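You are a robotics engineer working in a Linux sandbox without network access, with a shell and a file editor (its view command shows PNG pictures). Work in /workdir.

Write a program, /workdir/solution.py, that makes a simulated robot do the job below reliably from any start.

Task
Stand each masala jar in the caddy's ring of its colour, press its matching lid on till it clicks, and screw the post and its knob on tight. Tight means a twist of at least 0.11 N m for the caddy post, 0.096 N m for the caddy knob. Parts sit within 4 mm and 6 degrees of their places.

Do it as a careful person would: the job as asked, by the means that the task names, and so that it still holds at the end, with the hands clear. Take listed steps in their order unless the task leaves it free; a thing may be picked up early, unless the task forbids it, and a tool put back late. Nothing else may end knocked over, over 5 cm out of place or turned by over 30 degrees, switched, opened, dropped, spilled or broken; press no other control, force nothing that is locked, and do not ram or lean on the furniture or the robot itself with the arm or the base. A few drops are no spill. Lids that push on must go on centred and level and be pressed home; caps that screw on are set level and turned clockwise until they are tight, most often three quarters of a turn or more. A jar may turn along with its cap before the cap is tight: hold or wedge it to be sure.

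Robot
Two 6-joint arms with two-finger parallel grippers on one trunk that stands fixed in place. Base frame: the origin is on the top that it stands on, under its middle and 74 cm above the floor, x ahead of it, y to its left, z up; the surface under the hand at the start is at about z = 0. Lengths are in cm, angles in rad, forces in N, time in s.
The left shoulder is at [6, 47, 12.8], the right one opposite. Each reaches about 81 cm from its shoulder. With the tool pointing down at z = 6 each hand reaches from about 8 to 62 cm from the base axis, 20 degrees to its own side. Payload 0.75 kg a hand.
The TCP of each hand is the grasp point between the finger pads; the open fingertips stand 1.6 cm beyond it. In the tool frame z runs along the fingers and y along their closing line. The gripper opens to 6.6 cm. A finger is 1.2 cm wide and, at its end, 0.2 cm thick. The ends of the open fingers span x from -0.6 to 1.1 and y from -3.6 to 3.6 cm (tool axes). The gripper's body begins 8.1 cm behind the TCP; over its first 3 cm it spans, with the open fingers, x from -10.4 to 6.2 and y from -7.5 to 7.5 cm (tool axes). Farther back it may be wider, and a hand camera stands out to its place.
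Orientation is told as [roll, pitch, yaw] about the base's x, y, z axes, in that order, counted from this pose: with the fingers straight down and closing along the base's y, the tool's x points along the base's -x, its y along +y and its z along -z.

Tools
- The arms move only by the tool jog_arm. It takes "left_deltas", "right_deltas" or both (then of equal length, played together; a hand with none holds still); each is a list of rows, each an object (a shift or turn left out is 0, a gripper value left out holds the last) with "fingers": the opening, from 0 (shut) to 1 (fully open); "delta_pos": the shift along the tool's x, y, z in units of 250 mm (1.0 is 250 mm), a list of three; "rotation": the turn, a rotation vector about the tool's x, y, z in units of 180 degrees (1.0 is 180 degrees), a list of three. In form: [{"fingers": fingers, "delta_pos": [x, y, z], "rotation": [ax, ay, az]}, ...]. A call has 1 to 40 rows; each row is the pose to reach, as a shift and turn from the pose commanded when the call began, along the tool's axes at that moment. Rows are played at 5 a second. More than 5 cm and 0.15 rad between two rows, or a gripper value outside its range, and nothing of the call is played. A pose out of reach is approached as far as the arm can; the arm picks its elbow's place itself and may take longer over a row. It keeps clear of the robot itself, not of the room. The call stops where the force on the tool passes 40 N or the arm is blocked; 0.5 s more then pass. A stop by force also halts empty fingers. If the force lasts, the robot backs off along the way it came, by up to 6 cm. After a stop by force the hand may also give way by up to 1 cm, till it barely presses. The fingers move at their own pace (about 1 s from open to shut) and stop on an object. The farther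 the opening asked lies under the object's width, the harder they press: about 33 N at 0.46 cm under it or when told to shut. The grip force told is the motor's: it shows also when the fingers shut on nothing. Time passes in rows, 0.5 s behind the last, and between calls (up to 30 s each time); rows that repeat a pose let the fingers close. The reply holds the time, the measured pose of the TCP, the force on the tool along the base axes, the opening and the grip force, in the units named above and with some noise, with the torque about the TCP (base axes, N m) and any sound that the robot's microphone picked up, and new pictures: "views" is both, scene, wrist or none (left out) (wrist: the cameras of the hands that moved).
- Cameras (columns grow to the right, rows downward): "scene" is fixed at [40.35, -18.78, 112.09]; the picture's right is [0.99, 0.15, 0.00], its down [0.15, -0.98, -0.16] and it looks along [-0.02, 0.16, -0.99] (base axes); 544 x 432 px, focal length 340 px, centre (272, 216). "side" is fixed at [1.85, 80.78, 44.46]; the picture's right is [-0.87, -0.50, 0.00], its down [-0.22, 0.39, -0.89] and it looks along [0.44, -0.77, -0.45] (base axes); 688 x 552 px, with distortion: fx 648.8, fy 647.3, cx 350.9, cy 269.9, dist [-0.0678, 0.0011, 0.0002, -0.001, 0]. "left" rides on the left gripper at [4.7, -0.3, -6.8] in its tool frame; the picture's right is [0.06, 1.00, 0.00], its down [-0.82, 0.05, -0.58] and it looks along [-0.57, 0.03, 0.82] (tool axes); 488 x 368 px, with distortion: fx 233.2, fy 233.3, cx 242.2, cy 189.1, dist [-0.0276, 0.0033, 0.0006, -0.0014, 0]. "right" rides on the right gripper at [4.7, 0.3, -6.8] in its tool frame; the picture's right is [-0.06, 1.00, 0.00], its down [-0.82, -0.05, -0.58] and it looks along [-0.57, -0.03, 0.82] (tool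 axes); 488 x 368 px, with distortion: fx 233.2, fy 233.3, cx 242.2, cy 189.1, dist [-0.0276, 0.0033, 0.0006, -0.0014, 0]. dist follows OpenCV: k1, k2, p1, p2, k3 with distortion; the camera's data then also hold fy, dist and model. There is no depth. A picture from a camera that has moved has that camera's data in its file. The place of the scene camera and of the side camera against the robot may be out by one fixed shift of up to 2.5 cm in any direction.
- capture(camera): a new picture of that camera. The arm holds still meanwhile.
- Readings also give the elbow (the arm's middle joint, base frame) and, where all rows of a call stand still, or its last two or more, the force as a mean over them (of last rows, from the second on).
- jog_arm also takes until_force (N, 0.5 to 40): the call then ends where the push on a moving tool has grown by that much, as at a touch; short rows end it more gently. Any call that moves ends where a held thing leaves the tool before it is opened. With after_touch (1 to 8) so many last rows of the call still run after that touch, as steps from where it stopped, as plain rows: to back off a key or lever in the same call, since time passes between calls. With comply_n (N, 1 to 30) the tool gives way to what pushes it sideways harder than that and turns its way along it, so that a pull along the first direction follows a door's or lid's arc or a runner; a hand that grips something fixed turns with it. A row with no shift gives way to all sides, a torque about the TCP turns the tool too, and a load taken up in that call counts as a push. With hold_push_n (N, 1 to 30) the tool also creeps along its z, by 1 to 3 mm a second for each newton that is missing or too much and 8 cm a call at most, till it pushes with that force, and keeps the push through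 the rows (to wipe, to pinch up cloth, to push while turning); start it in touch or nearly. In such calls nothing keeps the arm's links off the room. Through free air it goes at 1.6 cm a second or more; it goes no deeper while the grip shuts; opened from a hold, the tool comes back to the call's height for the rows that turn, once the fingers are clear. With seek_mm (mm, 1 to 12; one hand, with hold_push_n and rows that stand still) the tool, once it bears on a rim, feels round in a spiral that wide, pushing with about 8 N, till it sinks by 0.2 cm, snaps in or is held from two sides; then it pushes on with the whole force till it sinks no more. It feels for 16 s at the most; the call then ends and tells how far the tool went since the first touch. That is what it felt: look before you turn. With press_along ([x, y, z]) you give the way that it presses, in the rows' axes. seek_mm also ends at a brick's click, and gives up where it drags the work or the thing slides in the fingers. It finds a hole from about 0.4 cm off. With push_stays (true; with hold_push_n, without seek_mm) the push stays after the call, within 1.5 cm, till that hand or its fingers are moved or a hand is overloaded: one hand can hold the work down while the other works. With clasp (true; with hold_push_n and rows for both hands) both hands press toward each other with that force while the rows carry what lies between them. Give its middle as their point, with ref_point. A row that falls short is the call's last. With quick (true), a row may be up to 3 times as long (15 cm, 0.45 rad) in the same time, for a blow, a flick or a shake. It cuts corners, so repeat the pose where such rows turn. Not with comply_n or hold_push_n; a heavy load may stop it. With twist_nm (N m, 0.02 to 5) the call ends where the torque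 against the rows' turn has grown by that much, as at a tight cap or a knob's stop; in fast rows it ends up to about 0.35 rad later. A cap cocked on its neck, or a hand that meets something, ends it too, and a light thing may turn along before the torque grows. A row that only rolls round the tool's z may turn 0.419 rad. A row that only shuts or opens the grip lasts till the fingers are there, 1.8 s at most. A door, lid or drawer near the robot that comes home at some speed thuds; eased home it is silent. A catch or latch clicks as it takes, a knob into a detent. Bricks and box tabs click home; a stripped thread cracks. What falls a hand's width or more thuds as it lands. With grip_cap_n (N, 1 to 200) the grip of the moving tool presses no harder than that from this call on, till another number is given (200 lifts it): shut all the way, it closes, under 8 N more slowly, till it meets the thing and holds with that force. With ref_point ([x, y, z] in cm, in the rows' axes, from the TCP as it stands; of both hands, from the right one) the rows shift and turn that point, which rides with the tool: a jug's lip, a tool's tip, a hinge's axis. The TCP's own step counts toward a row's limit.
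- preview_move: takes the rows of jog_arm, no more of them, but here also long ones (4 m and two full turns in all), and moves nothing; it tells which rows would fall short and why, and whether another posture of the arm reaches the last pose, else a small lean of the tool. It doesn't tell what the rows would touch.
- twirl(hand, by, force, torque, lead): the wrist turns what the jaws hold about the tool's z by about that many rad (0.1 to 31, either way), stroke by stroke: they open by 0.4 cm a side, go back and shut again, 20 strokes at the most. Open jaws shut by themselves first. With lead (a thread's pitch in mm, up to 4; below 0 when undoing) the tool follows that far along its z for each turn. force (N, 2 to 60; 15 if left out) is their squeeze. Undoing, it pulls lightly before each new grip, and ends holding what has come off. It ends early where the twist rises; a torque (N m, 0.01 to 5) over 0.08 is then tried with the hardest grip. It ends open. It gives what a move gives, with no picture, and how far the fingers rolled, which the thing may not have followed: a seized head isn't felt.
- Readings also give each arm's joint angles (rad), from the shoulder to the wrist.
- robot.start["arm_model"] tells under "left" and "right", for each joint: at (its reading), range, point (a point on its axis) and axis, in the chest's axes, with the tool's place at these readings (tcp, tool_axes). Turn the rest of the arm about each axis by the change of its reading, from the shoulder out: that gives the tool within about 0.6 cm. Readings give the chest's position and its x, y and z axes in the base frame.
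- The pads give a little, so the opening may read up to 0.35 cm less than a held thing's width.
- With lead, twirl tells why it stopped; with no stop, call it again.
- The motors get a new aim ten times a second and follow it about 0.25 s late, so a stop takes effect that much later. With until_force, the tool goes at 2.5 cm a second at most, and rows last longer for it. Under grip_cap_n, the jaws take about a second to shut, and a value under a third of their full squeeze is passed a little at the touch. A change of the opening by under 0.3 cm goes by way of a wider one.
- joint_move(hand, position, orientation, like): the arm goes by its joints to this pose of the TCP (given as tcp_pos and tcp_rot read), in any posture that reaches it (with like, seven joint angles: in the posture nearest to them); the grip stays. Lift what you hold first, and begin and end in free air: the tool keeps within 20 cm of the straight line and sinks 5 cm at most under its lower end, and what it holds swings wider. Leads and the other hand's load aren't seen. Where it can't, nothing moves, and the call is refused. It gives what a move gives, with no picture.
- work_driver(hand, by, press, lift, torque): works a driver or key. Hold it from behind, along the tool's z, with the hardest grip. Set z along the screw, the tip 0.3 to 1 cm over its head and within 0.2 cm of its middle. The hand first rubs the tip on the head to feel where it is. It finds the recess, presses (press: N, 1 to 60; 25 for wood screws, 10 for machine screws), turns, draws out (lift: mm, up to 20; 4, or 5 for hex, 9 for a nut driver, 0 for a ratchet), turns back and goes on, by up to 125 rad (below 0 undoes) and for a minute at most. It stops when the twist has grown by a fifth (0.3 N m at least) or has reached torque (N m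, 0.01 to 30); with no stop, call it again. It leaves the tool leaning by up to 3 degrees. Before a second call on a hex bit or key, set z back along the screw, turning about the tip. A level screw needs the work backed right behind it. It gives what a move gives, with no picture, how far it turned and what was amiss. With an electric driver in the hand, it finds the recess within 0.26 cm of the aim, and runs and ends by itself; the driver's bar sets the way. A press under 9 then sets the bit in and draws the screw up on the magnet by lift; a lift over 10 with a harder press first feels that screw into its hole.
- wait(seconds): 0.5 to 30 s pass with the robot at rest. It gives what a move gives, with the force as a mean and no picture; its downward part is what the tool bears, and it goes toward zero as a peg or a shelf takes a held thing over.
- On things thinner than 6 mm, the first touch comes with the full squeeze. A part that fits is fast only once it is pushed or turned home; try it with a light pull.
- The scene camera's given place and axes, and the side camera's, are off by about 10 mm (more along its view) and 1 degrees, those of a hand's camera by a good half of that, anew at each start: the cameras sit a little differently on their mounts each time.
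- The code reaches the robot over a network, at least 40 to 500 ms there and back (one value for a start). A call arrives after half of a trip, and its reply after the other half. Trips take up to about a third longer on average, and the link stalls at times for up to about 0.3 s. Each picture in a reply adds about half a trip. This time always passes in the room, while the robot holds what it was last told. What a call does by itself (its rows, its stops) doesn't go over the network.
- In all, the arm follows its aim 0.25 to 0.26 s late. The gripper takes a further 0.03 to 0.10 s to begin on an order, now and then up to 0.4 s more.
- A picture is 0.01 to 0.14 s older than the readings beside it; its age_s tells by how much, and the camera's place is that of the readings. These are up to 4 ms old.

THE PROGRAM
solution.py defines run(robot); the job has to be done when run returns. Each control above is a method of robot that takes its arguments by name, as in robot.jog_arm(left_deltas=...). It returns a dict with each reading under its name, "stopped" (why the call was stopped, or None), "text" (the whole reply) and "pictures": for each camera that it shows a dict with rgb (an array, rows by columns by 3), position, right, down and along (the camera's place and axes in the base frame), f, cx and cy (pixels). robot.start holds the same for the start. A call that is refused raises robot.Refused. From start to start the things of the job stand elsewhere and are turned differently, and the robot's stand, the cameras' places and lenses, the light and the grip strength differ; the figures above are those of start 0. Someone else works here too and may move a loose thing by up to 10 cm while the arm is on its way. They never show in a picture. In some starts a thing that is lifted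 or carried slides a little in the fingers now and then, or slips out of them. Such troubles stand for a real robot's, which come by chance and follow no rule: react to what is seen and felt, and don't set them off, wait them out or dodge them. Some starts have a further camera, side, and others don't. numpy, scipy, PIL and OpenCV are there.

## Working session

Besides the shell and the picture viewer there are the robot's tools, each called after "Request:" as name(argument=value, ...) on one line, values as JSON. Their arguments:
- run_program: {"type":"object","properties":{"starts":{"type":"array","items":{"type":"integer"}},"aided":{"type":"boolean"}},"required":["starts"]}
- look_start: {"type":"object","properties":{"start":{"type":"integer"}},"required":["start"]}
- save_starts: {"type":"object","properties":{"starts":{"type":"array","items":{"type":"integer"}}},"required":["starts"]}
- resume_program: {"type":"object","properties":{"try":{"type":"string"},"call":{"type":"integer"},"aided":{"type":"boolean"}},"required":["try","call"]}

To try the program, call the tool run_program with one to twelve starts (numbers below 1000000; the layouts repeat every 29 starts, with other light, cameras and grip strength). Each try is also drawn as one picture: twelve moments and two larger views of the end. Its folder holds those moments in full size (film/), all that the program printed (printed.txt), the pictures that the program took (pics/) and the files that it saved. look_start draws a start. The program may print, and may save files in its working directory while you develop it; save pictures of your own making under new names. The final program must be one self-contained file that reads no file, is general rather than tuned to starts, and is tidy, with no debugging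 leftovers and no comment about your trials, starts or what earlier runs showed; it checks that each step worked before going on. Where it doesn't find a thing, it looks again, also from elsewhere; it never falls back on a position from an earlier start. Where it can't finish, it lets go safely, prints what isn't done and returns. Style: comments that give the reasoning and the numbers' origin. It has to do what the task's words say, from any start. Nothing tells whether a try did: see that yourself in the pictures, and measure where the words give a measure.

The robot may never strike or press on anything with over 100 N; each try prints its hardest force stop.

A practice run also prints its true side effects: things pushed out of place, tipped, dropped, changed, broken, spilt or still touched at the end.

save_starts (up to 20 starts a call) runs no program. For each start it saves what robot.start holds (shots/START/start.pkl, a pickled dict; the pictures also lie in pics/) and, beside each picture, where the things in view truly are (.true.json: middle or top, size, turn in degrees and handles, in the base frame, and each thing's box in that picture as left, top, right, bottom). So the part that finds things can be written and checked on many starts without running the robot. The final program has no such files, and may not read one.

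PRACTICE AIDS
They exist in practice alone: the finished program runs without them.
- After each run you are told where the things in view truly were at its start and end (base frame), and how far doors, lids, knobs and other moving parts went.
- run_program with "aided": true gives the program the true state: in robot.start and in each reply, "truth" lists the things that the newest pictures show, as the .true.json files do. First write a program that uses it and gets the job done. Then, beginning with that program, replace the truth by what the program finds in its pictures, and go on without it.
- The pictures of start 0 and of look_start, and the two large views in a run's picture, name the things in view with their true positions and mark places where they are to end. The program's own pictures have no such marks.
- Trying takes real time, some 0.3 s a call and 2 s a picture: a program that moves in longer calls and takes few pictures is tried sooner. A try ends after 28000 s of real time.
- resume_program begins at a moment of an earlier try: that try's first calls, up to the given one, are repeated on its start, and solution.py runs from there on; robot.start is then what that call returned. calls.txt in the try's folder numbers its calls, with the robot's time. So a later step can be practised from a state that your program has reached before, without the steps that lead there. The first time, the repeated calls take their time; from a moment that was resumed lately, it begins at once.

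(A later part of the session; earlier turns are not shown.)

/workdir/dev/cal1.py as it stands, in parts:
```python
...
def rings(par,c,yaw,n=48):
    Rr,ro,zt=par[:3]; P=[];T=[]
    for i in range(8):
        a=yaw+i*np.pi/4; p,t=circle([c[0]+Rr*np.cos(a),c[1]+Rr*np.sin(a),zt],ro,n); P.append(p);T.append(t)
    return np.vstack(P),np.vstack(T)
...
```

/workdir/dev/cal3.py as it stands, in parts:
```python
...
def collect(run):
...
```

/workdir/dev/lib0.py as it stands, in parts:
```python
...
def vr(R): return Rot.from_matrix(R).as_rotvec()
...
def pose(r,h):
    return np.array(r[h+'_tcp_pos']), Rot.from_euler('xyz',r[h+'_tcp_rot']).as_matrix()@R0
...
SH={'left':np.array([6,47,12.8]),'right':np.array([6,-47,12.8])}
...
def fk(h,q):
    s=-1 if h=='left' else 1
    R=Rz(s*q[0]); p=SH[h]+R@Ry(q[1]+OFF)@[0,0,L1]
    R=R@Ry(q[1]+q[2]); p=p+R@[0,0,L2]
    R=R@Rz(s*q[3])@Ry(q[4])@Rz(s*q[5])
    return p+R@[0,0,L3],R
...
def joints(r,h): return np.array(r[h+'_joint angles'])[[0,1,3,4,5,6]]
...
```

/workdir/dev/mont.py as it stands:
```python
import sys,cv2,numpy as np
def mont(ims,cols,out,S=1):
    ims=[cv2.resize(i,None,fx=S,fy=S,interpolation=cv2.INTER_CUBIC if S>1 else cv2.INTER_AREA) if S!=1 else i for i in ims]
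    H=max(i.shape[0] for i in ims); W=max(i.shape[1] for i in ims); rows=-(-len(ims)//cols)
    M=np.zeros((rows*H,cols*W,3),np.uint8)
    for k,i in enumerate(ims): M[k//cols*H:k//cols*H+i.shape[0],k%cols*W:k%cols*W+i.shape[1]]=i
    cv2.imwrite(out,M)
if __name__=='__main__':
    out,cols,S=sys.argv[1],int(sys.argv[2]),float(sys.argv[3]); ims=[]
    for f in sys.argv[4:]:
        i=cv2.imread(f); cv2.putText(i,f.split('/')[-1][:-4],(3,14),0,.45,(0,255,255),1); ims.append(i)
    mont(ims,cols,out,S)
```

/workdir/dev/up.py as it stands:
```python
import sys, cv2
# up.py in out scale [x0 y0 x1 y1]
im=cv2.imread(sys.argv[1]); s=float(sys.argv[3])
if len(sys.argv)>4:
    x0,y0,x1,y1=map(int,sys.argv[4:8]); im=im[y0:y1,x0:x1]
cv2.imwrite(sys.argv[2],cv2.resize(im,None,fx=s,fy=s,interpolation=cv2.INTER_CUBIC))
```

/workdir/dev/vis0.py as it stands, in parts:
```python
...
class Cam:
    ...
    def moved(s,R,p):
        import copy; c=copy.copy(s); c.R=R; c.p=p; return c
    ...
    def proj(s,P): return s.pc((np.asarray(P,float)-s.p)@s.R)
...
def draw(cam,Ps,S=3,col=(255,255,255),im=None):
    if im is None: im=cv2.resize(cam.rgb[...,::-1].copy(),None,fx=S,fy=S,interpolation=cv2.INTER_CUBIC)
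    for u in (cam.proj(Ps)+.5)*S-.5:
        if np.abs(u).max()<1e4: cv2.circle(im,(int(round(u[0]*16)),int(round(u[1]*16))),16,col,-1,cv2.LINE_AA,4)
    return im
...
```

View /workdir/tmp/a.png

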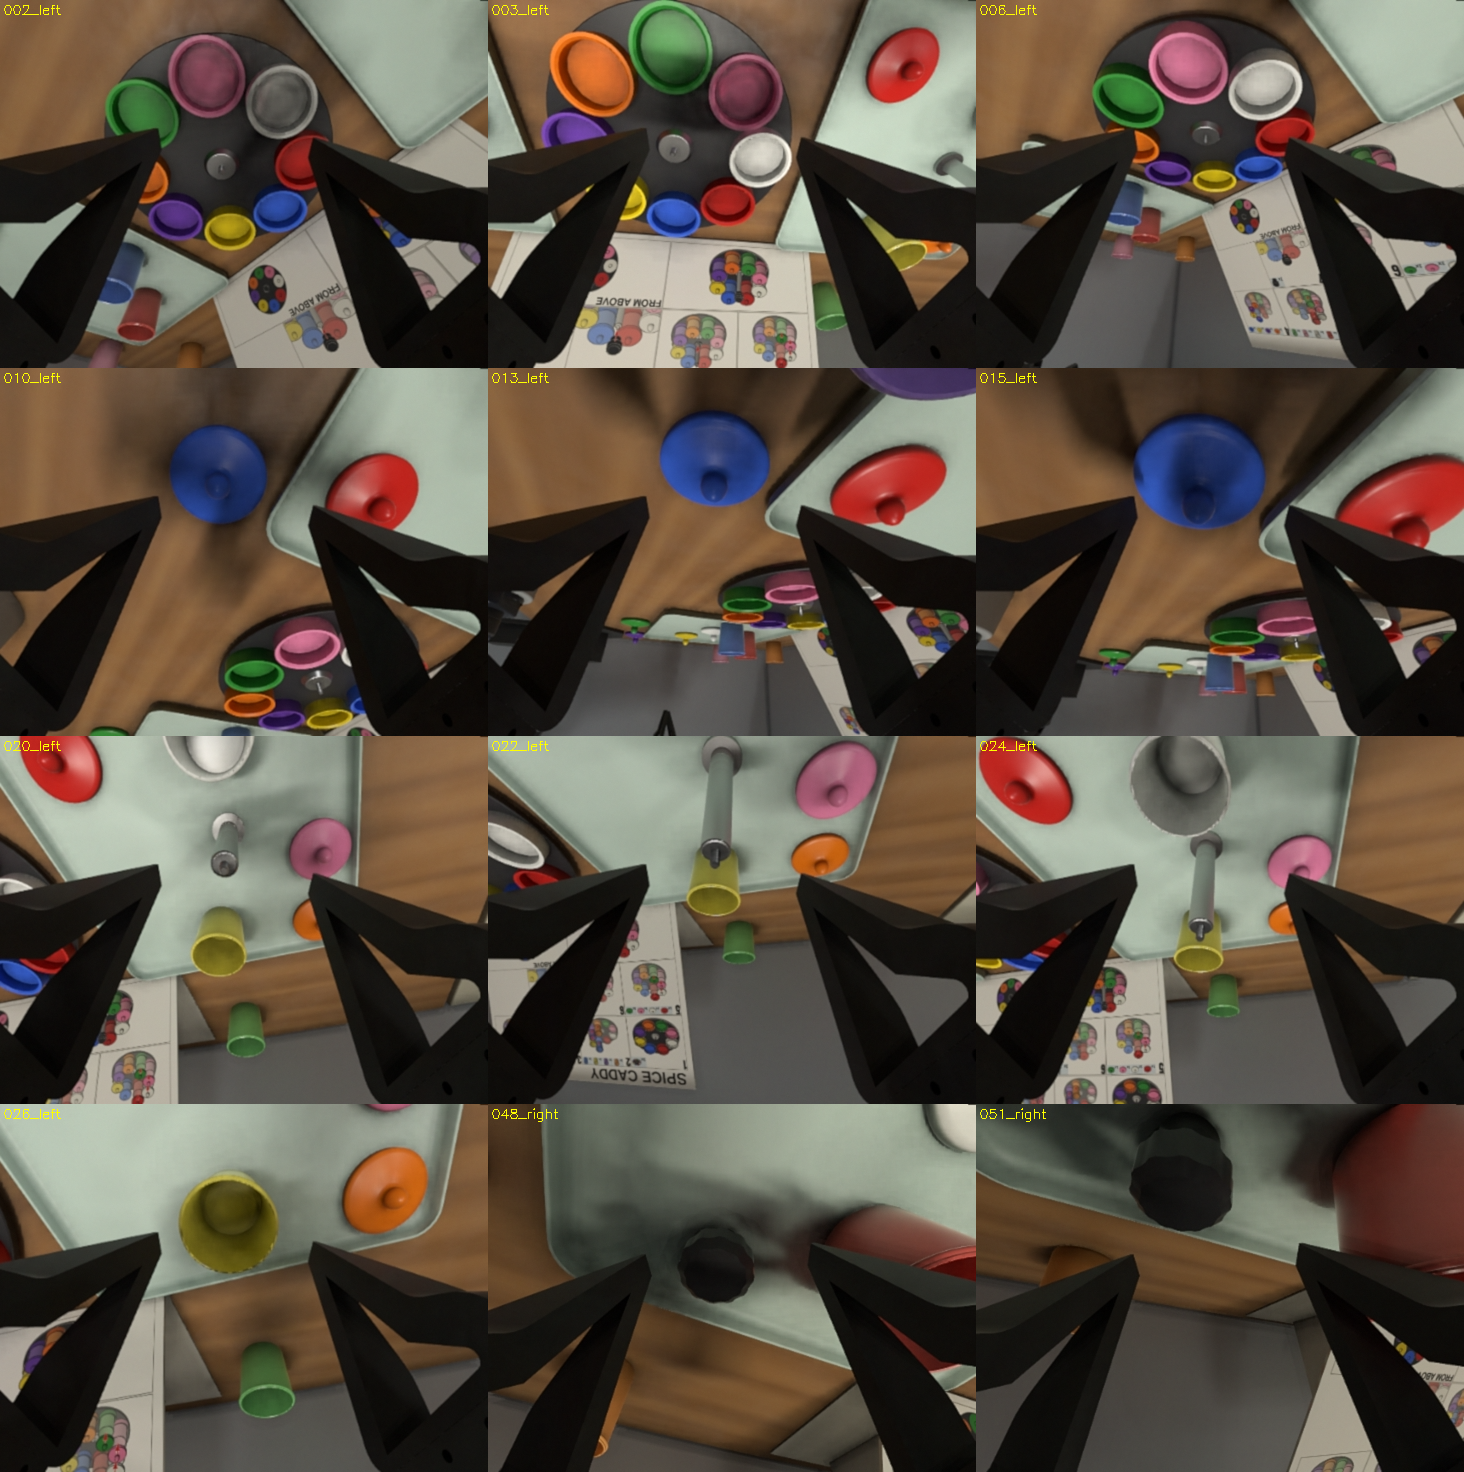

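```bash
cd /workdir; cat > dev/cal4.py <<'E'
from cal1 import *
from cal3 import collect
if not os.path.exists('tmp/D.pkl'):
    D=[collect(r) for r in ['runs/004_start0','runs/005_start0','runs/004_start1']]
    for c,y,V in D:
        for v in V: v[4].rgb=None; v[4].im=None
    pickle.dump(D,open('tmp/D.pkl','wb'))
D=pickle.load(open('tmp/D.pkl','rb'))
for nm,(c,yaw,V) in zip(['4_0','5_0','4_1'],D):
  for H in ('left','right'):
    W=[v for v in V if v[0]==H]
    def res(x,split=False):
        out=[]; P,_=rings([9.09,x[15],2.4+x[14]],np.array(c[:2])+x[12:14],yaw+np.radians(x[16]))
        for h,q,Rm,pm,c0,ok,uv,n in W:
            p,R=fk(h,q+np.radians(x[:6]))
            out.append(((c0.moved(R@rv(np.radians(x[6:9]))@Rm,p+R@(pm+x[9:12])).proj(P[ok])-uv)*n).sum(1))
        if split: return out
        return np.concatenate(out+[x[:15]/np.array([1.5]*3+[3]*3+[.5]*3+[.5]*3+[1,1,1])*.3,[x[16]*.3]])
    r=least_squares(res,np.r_[np.zeros(15),3.26,0]); sd=.15*np.sqrt(np.diag(np.linalg.inv(r.jac.T@r.jac)))
    print(nm,H,len(W),r.x.round(2)); print('       sd',sd.round(2)); print('    ',np.array([o.std() for o in res(r.x,True)]).round(2))
E
python3 dev/cal4.py
```

```text
4_0 left 16 [ 0.49 -0.19  0.39 -1.91  1.83  2.17  0.06 -0.3   0.25 -0.11  0.33 -0.99 -0.55  0.23  0.33  3.27  0.47]
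       sd [0.33 0.01 0.01 0.   0.01 0.24 0.   0.   0.24 0.   0.02 0.   0.25 0.18 0.01 0.   0.33]
     [0.19 0.21 0.2  0.28 0.33 0.22 0.2  0.2  0.18 0.25 0.23 0.29 0.22 0.23 0.22 0.2 ]
4_0 right 10 [-0.27  0.01  0.02 -3.8  -0.07 -5.67 -0.52 -0.58  0.29 -0.53  3.24 -0.13 -1.42  0.79  0.57  3.26 -1.01]
       sd [0.32 0.01 0.02 0.   0.14 0.24 0.02 0.13 0.24 0.04 0.16 0.01 0.29 0.18 0.01 0.   0.32]
     [0.23 0.2  0.32 0.23 0.23 0.23 0.34 0.31 0.3  0.22]
5_0 left 4 [ 0.4  -0.24  1.25 -1.9   1.09  2.11  0.06 -0.37  0.17 -0.06  0.34 -0.81 -0.55  0.39 -0.27  3.27  0.57]
       sd [0.33 0.03 0.1  0.01 0.09 0.25 0.01 0.01 0.25 0.01 0.02 0.03 0.25 0.18 0.07 0.   0.33]
     [0.22 0.23 0.2  0.2 ]
5_0 right 4 [ 1.06  0.01  0.24 -3.9  -1.02 -3.92 -0.47  0.16 -1.25 -0.02 -0.13 -0.34  0.22 -0.29  0.82  3.26  0.2 ]
       sd [0.31 0.02 0.05 0.01 0.04 0.25 0.01 0.01 0.24 0.01 0.02 0.02 0.28 0.18 0.04 0.   0.31]
     [0.3  0.23 0.23 0.21]
4_1 left 13 [-0.05  0.24 -0.49 -1.48  0.17  1.48  0.08  0.86 -0.28 -0.23 -0.27  0.1   0.51  0.41  0.4   3.27  0.33]
       sd [0.32 0.01 0.01 0.   0.01 0.24 0.01 0.01 0.24 0.   0.02 0.   0.27 0.16 0.01 0.   0.32]
     [0.27 0.2  0.27 0.23 0.2  0.19 0.21 0.18 0.36 0.29 0.23 0.26 0.24]
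4_1 right 16 [ 0.03 -0.29 -0.    1.74 -3.23  2.56 -0.38  0.06  0.83  0.61 -0.41 -0.49  0.81  0.33  0.53  3.25  0.31]
       sd [0.33 0.01 0.01 0.   0.01 0.23 0.   0.   0.23 0.   0.02 0.   0.26 0.16 0.01 0.   0.33]
     [0.18 0.26 0.26 0.23 0.26 0.28 0.28 0.24 0.23 0.35 0.32 0.21 0.3  0.22 0.18 0.2 ]
```

```bash
cd /workdir; P=runs/005_start0/pics; python3 dev/up.py $P/006_left.png tmp/a.png 6 105 5 350 205; python3 dev/up.py $P/010_left.png tmp/b.png 6 200 230 400 368; python3 dev/up.py $P/015_left.png tmp/c.png 6 200 200 400 330;python3 dev/mont.py tmp/b.png 1 1 tmp/b.png tmp/c.png
```

```text
(no output)
```

View /workdir/tmp/a.png

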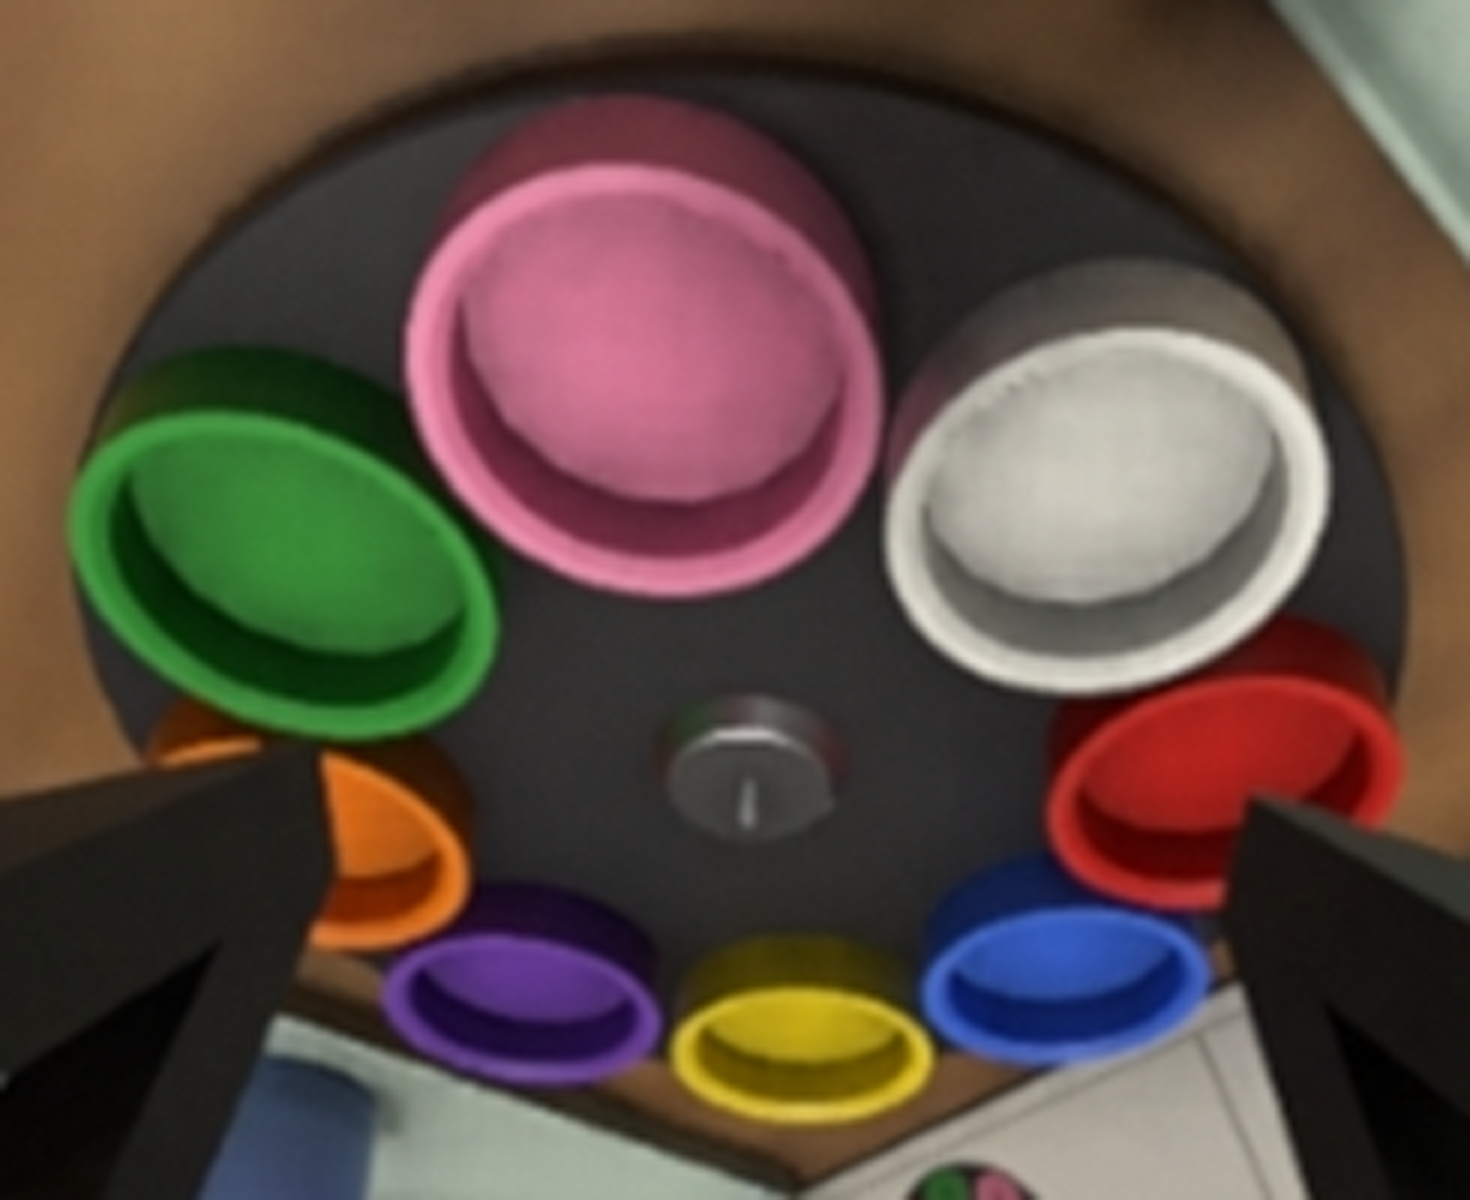

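View /workdir/tmp/b.png

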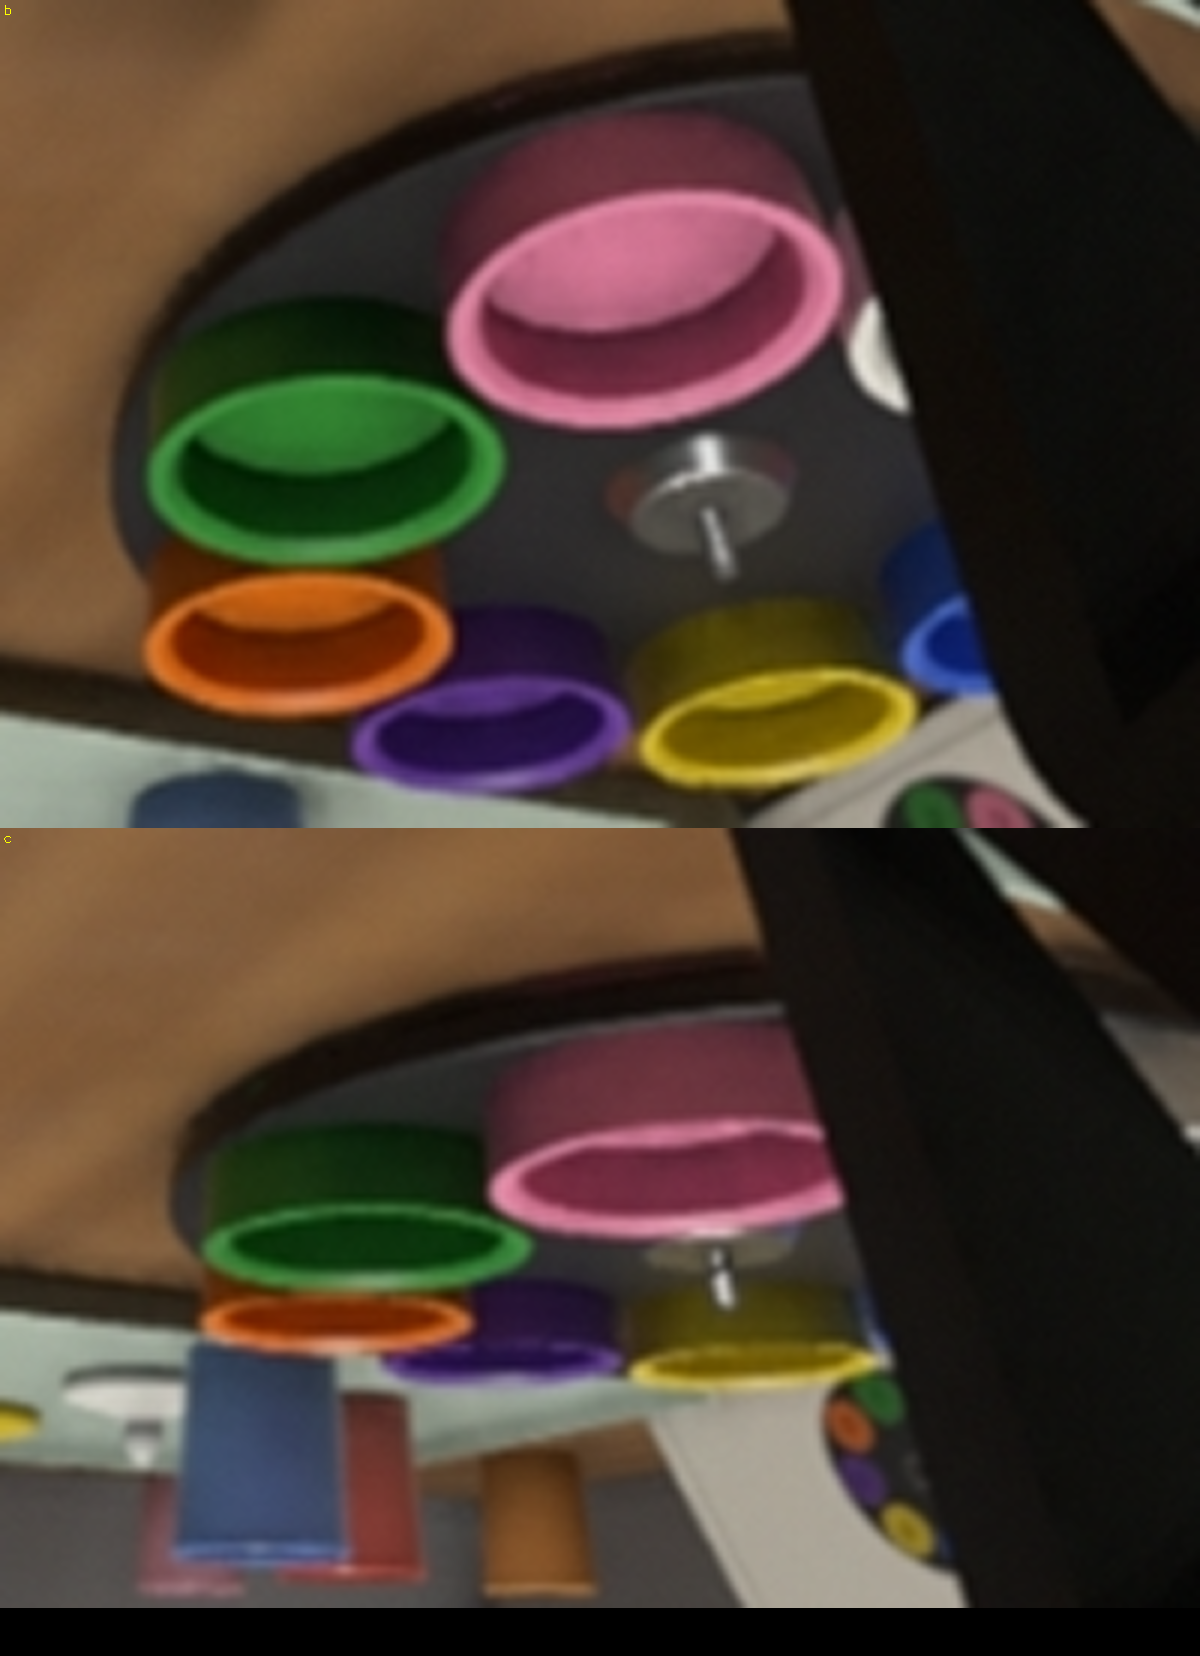

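```bash
cd /workdir; P=runs/003_start0/pics; python3 - <<'E'
import cv2,numpy as np,sys
sys.path.insert(0,'dev'); from mont import mont
ims=[]
for n in ['045','051','050','049']:
    i=cv2.imread('runs/003_start0/pics/%s_left.png'%n); i=(255*(i/255.)**.5).astype(np.uint8); ims.append(i[100:368])
mont(ims,2,'tmp/a.png',1.7)
i=cv2.imread('runs/005_start0/pics/026_left.png'); i=(255*(i/255.)**.5).astype(np.uint8)
mont([i[110:240,70:400]],1,'tmp/b.png',5)
E
cat runs/003_start0/calls.txt | tail -12; ls runs/003_start0
```

```text
34 34.5 s jog_arm
35 35.5 s jog_arm
36 36.5 s jog_arm
37 37.5 s jog_arm
38 39.1 s jog_arm
39 39.5 s capture
40 40.0 s capture
41 40.4 s capture
42 40.8 s preview_move
43 42.6 s jog_arm
44 44.1 s jog_arm
45 45.5 s jog_arm
calls.txt
film
film.png
hello.txt
pics
printed.txt
solution.py
```

View /workdir/tmp/a.png

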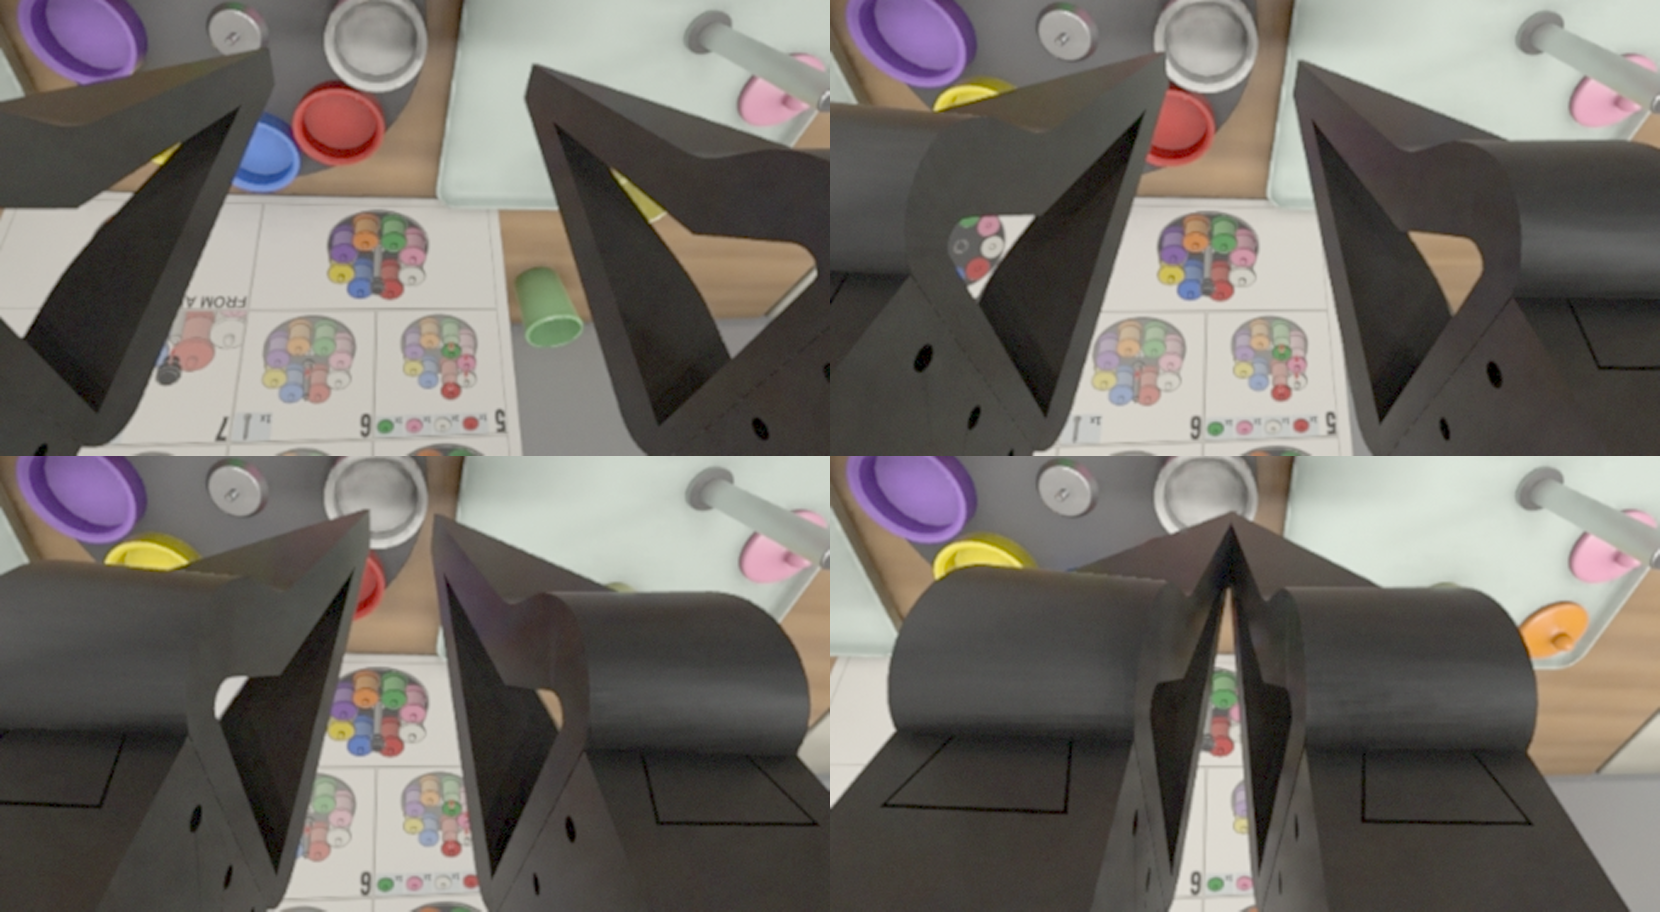

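View /workdir/tmp/b.png

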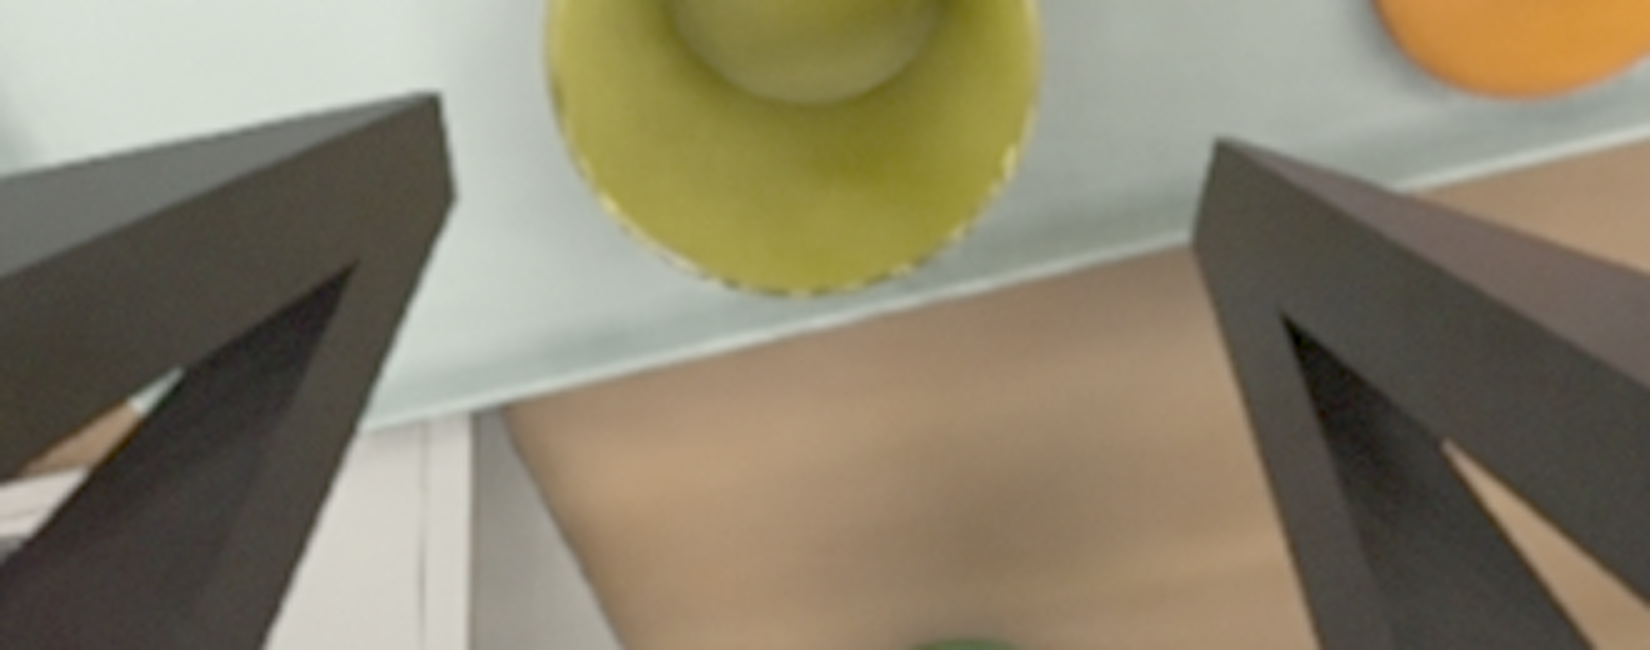

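```bash
cd /workdir; grep -n -i "width" runs/003_start0/printed.txt | tail -8; cat runs/003_start0/pics/050_left.json | head -c 900; tail -20 runs/003_start0/solution.py; python3 - <<'E'
import sys; sys.path.insert(0,'dev')
from vis0 import *
for s in (0,1,2):
  r=pickle.load(open('shots/%d/start.pkl'%s,'rb'))
  for h in SH:
    p,R=pose(r,h); c=Cam(r['pictures'][h]); print(h,R.T@(c.p-p),(R.T@c.R).T.round(4).tolist(),r[h+'_width'])
E
```

```text
94:right_width: 6.6
100:chest axes: [[1.0, 0.0, 0.0], [0.0, 1.0, 0.0], [0.0, 0.0, 1.0]] 2.148874521255493 dict_keys(['stopped', 'text', 't', 'left_tcp_pos', 'left_tcp_rot', 'left_force', 'left_mean force', 'left_ft_torque', 'left_width', 'left_grip_force', 'left_joint angles', 'left_elbow', 'right_tcp_pos', 'right_tcp_rot', 'right_force', 'right_mean force', 'right_ft_torque', 'right_width', 'right_grip_force', 'right_joint angles', 'right_elbow', "left joints allow a turn about the tool's z of", 'chest position', 'chest axes', 'truth', 'pictures'])
111:left_width: 0.01
120:right_width: 6.6
133:left_width: 1.6
142:right_width: 6.6
155:left_width: 3.33
164:right_width: 6.6
{"position": [28.3, 12.62, 26.33], "right": [-0.0563, 0.9984, 0.009], "down": [0.8221, 0.0413, 0.5679], "along": [0.5666, 0.0394, -0.8231], "f": 233.2, "cx": 242.2, "cy": 189.1, "fy": 233.3, "dist": [-0.0276, 0.0033, 0.0006, -0.0014, 0], "model": "radial", "age_s": 0.027}            for i in range(6):
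                d=np.zeros(3); d[ax]=0.2*sg
                t=time.time()
                r=robot.jog_arm(left_deltas=[row(d)])
                print(ax,sg,r['t'],r['left_tcp_pos'],r['left_tcp_rot'],r['left_force'],r['left_joint angles'],'%.2f'%(time.time()-t))
    print(r['text'])
    t=time.time()
    r=robot.jog_arm(left_deltas=[row((0,0,1)),row((0,0,2)),row((0,0,2)),row((0,0,2))],views='wrist'); print(r['text'],time.time()-t, r.keys())
    t=time.time()
    r=robot.capture(camera='left'); print(r['text'],time.time()-t, r.keys())
    t=time.time()
    r=robot.capture(camera='scene'); print(r['text'],time.time()-t)
    t=time.time()
    r=robot.capture(camera='side'); print(r['text'],time.time()-t)
    r=robot.preview_move(left_deltas=[row((0,0,-10)),row((0,30,-30)),row((-60,30,0))]); print(r)
    r=robot.jog_arm(left_deltas=[row((0,0,0),fingers=0)],views='wrist'); print(r['text'])
    r=robot.jog_arm(left_deltas=[row((0,0,0),fingers=.25)],views='wrist'); print(r['text'])
    r=robot.jog_arm(left_deltas=[row((0,0,0),fingers=.5)],views='wrist'); print(r['text'])
    print(r.get('truth'))
    open('hello.txt','w').write('x')
left [ 4.607 -0.317 -6.849] [[0.0613, 0.9981, 0.0023], [-0.8171, 0.0515, -0.5742], [-0.5733, 0.0334, 0.8187]] 6.62
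right [ 4.731  0.36  -6.909] [[-0.0597, 0.9982, 0.0008], [-0.8175, -0.0484, -0.574], [-0.5729, -0.0349, 0.8189]] 6.6
left [ 4.82  -0.298 -6.862] [[0.0597, 0.9982, 0.001], [-0.8164, 0.0494, -0.5754], [-0.5744, 0.0335, 0.8179]] 6.59
right [ 4.635  0.227 -6.892] [[-0.0598, 0.9982, -0.0008], [-0.8158, -0.0494, -0.5763], [-0.5753, -0.0338, 0.8173]] 6.62
left [ 4.694 -0.214 -6.861] [[0.0588, 0.9983, -0.0019], [-0.8163, 0.047, -0.5757], [-0.5746, 0.0354, 0.8177]] 6.59
right [ 4.757  0.271 -6.925] [[-0.0604, 0.9982, -0.0009], [-0.8172, -0.05, -0.5742], [-0.5732, -0.0339, 0.8187]] 6.58
```

```bash
cd /workdir; python3 - <<'E'
import sys; sys.path.insert(0,'dev')
from vis0 import *
for run in ('004_start0','004_start1'):
 log=pickle.load(open('runs/%s/log.pkl'%run,'rb'))
 for H in SH:
  A=[]
  for e in log:
    if H in (e.get('pictures') or {}) and 't' in e:
      p,R=pose(e,H); c=Cam(e['pictures'][H]); pf,Rf=fk(H,joints(e,H))
      A.append(np.r_[R.T@(c.p-p),np.degrees(vr(R.T@c.R)),pf-p,np.degrees(vr(Rf@R.T)),e['pictures'][H].get('age_s',0),joints(e,H)])
  A=np.array(A); print(run,H); print(A[:11].round(2))
E
```

```text
004_start0 left
[[  4.61  -0.32  -6.85 -27.96 -26.48  83.51  -0.01   0.01   0.    -0.02   0.05   0.     0.04   0.9    0.27   1.26   0.     1.63   0.9 ]
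 [  4.64  -0.2   -6.86 -28.08 -26.56  83.47  -0.05  -0.01   0.03   0.02   0.01  -0.02   0.02   0.94   0.26   1.17   0.     1.71   0.01]
 [  4.62  -0.21  -6.83 -27.99 -26.53  83.56  -0.03   0.01  -0.06   0.11   0.09  -0.11   0.05   0.94   0.33   1.33   0.     1.47   0.01]
 [  4.62  -0.21  -6.85 -28.04 -26.58  83.51  -0.01   0.01  -0.02   0.02   0.01  -0.     0.03   0.94   0.52   1.25   0.     1.38   0.01]
 [  4.61  -0.27  -6.82 -27.99 -26.48  83.51  -0.03   0.01  -0.07   0.04   0.03   0.     0.03   1.01   0.52   1.07  -0.     1.57   0.88]
 [  4.61  -0.36  -6.81 -27.87 -26.4   83.6    0.03   0.02  -0.    -0.09   0.08  -0.1    0.02   1.01   0.72   0.68  -0.     1.73   1.57]
 [  4.7   -0.18  -6.83 -28.17 -26.59  83.48   0.02   0.03  -0.06   0.04   0.03   0.05   0.04   0.86   0.55   1.04  -0.     1.58  -0.88]
 [  4.77  -0.18  -6.85 -28.17 -26.58  83.59  -0.    -0.02  -0.03   0.06   0.05  -0.13   0.03   0.86   0.72   0.69   0.     1.73  -1.58]
 [  4.62  -0.23  -6.84 -27.98 -26.53  83.56  -0.05   0.    -0.02   0.11   0.08  -0.07   0.03   0.93   0.37   1.31  -0.     1.47  -0.  ]
 [  4.65  -0.21  -6.82 -28.04 -26.51  83.53   0.01   0.04  -0.03   0.07   0.05  -0.04   0.02   0.93   0.12   1.55  -0.     1.23   0.  ]
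 [  4.6   -0.2   -6.82 -28.03 -26.44  83.55   0.02   0.     0.02   0.07   0.04  -0.01   0.02   0.93  -0.13   2.04  -0.     0.74   0.  ]]
004_start0 right
[[  4.73   0.36  -6.91 -26.78 -28.5   90.2   -0.01  -0.03   0.03   0.01   0.06   0.03   0.05   0.91   0.33   1.07   0.     1.75   0.91]
 [  4.63   0.36  -6.92 -26.76 -28.46  90.14   0.01   0.     0.01  -0.02   0.01   0.1    0.03   1.01   0.61   0.62   0.     1.91   0.  ]
 [  4.67   0.34  -6.92 -26.89 -28.46  90.24   0.05  -0.08   0.03  -0.02   0.01  -0.11   0.04   1.     0.61   0.89   0.     1.63   0.  ]
 [  4.67   0.37  -6.93 -26.85 -28.46  90.22   0.01  -0.05   0.02  -0.02   0.01   0.     0.04   1.01   0.83   0.69   0.     1.62   0.  ]
 [  4.63   0.35  -6.93 -26.85 -28.38  90.13   0.05  -0.04  -0.    -0.07   0.04  -0.     0.04   1.     0.64   0.87   0.     1.65   0.  ]
 [  4.63   0.38  -6.91 -26.8  -28.39  90.22  -0.02   0.01  -0.02  -0.03   0.11  -0.01   0.02   1.     0.34   1.24   0.     1.33  -0.  ]
 [  4.61   0.36  -6.88 -26.8  -28.45  90.2   -0.04  -0.02  -0.06  -0.13   0.05   0.02   0.04   1.     0.08   1.8    0.     0.78  -0.01]
 [  4.64   0.37  -6.93 -26.82 -28.42  90.1   -0.04   0.01  -0.    -0.07   0.05   0.1    0.04   1.01   0.88   0.32  -0.     1.68   0.  ]
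 [  4.62   0.37  -6.88 -26.84 -28.44  90.14   0.01   0.01   0.03  -0.02  -0.09   0.13   0.04   1.01   0.44   1.42  -0.     0.8    0.  ]
 [  4.59   0.36  -6.9  -26.8  -28.48  90.19  -0.01   0.    -0.04  -0.09   0.01   0.03   0.04   1.01   0.73   0.81  -0.     1.1    0.  ]
 [  4.68   0.35  -6.93 -26.79 -28.37  90.14   0.    -0.02  -0.06  -0.12   0.07   0.16   0.05   1.01   0.65   0.86  -0.     1.65   0.  ]]
004_start1 left
[[  4.82  -0.3   -6.86 -28.06 -26.52  83.61  -0.03  -0.     0.08  -0.1    0.02  -0.11   0.03   0.93   0.39   1.07   0.     1.69   0.92]
 [  4.73  -0.41  -6.85 -28.15 -26.46  83.64   0.     0.01   0.01   0.07   0.04   0.02   0.05   1.07   0.37   1.01  -0.     1.75   0.  ]
 [  4.73  -0.44  -6.84 -28.14 -26.44  83.6   -0.04  -0.02   0.02   0.02   0.01  -0.01   0.03   1.07   0.44   1.17  -0.     1.53   0.  ]
 [  4.73  -0.41  -6.82 -28.14 -26.48  83.69  -0.06   0.01  -0.05   0.12   0.07  -0.13   0.05   1.07   0.63   1.06  -0.     1.46   0.  ]
 [  4.81  -0.35  -6.88 -28.06 -26.53  83.61   0.    -0.01   0.01  -0.02   0.03  -0.03   0.05   1.14   0.63   0.86  -0.     1.65   0.87]
 [  4.63  -0.38  -6.83 -28.15 -26.42  83.63   0.03  -0.    -0.02   0.02  -0.02   0.01   0.03   0.99   0.63   0.85  -0.     1.66  -0.87]
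 [  4.72  -0.42  -6.85 -28.08 -26.42  83.67   0.02   0.    -0.     0.04   0.09  -0.01   0.03   1.07   0.47   1.16  -0.     1.53   0.  ]
 [  4.74  -0.43  -6.83 -28.17 -26.52  83.6    0.03   0.04  -0.03   0.1   -0.01   0.01   0.04   1.07   0.2    1.44  -0.01   1.27   0.  ]
 [  4.72  -0.4   -6.84 -28.09 -26.46  83.66   0.02   0.03  -0.01   0.15   0.01  -0.02   0.03   1.06  -0.05   1.95  -0.     0.75  -0.  ]
 [  4.75  -0.42  -6.88 -28.2  -26.48  83.61  -0.     0.05  -0.01   0.09   0.     0.06   0.03   1.07   0.57   0.91   0.     1.41  -0.  ]
 [  4.72  -0.41  -6.85 -28.21 -26.46  83.69   0.01   0.02   0.05   0.03  -0.12  -0.01   0.04   1.06   0.32   1.61  -0.     0.73   0.  ]]
004_start1 right
[[  4.63   0.23  -6.89 -26.98 -28.56  90.21  -0.03  -0.02  -0.02   0.06   0.04   0.05   0.05   0.71   0.12   1.46   0.     1.57   0.7 ]
 [  4.71   0.17  -6.92 -26.86 -28.59  90.19  -0.02  -0.02   0.01  -0.02   0.01   0.08   0.03   1.03   0.22   1.24  -0.     1.68   0.01]
 [  4.67   0.17  -6.93 -26.82 -28.53  90.19   0.01   0.02   0.01  -0.01   0.02   0.15   0.04   1.03   0.3    1.38  -0.     1.45   0.01]
 [  4.69   0.15  -6.92 -26.88 -28.53  90.21   0.05   0.02   0.02   0.06   0.04   0.06   0.03   1.03   0.48   1.32  -0.     1.35   0.01]
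 [  4.81   0.22  -6.94 -26.78 -28.57  90.19  -0.    -0.     0.04   0.03  -0.09   0.15   0.03   0.94   0.48   1.16  -0.01   1.53  -0.88]
 [  4.8    0.28  -6.94 -26.85 -28.5   90.21  -0.04   0.     0.04  -0.02   0.02   0.14   0.03   0.95   0.63   0.85  -0.01   1.66  -1.57]
 [  4.68   0.21  -6.93 -26.82 -28.59  90.22  -0.06  -0.02   0.04  -0.06   0.09   0.07   0.04   1.11   0.48   1.15  -0.01   1.54   0.88]
 [  4.61   0.25  -6.91 -26.89 -28.67  90.14  -0.04  -0.02  -0.    -0.12   0.06   0.19   0.04   1.1    0.64   0.85  -0.01   1.66   1.57]
 [  4.71   0.18  -6.95 -26.79 -28.53  90.2    0.    -0.02   0.05  -0.12   0.07   0.05   0.05   1.03   0.32   1.39  -0.01   1.45   0.  ]
 [  4.7    0.17  -6.94 -26.84 -28.52  90.16  -0.03   0.04   0.1    0.07  -0.05   0.16   0.03   1.02   0.07   1.62  -0.     1.22   0.  ]
 [  4.68   0.18  -6.93 -26.79 -28.63  90.16  -0.06  -0.05  -0.04  -0.17  -0.01   0.05   0.04   1.02  -0.17   2.08  -0.01   0.74   0.  ]]
```

```bash
cd /workdir; cat > dev/fing.py <<'E'
from vis0 import *
import json
# outline of one finger in the tool frame: x, y beyond half the opening, z
F0=np.array([[1.9,1.3,-1.4],[.6,.1,1.6],[.6,0,1.6],[-.6,0,1.6],[-2.0,.1,-2.5]])
def outline(F,w,n=(14,5,22)):
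    P=[];T=[]
    for s in (-1,1):
        for (a,b),k,lo,hi in zip([(0,1),(2,3),(3,4)],n,(0,.2,.06),(.93,.8,1)):
            A=F[a]*[1,s,1]+[0,s*w/2,0]; B=F[b]*[1,s,1]+[0,s*w/2,0]
            P.append(A+np.linspace(lo,hi,k)[:,None]*(B-A)); T.append(np.tile((B-A)*-s,(k,1)))
    return np.vstack(P),np.vstack(T)
def load():
    V=[]
    for s in range(29):
        r=pickle.load(open('shots/%d/start.pkl'%s,'rb'))
        for h in SH:
            p,R=pose(r,h); c=Cam(r['pictures'][h]); V.append(dict(key=(s,h),cam=c.moved(R.T@c.R,np.array([4.7,-.29,-6.84] if h=='left' else [4.7,.27,-6.92])),w=r[h+'_width']))
    return V
if __name__=='__main__':
    V=load(); c=V[0]['cam']
    from mont import mont
    print(c.proj(F0*[1,-1,1]-[0,3.31,0]),c.proj(F0+[0,3.31,0]))
    m=np.mean([v['cam'].im for v in V[::2]],0); c2=c.moved(c.R,c.p); c2.rgb=(255*(m/255)**.6).astype(np.uint8)
    cv2.imwrite('tmp/a.png',draw(c2,outline(F0,6.62)[0],3,(0,255,255)))
E
python3 dev/fing.py
```

```text
[[ 67.606 147.498]
 [156.73  146.55 ]
 [159.28  146.687]
 [163.221 172.741]
 [130.062 278.203]] [[415.767 167.169]
 [327.192 156.321]
 [324.776 156.174]
 [317.513 180.977]
 [342.635 286.079]]
```

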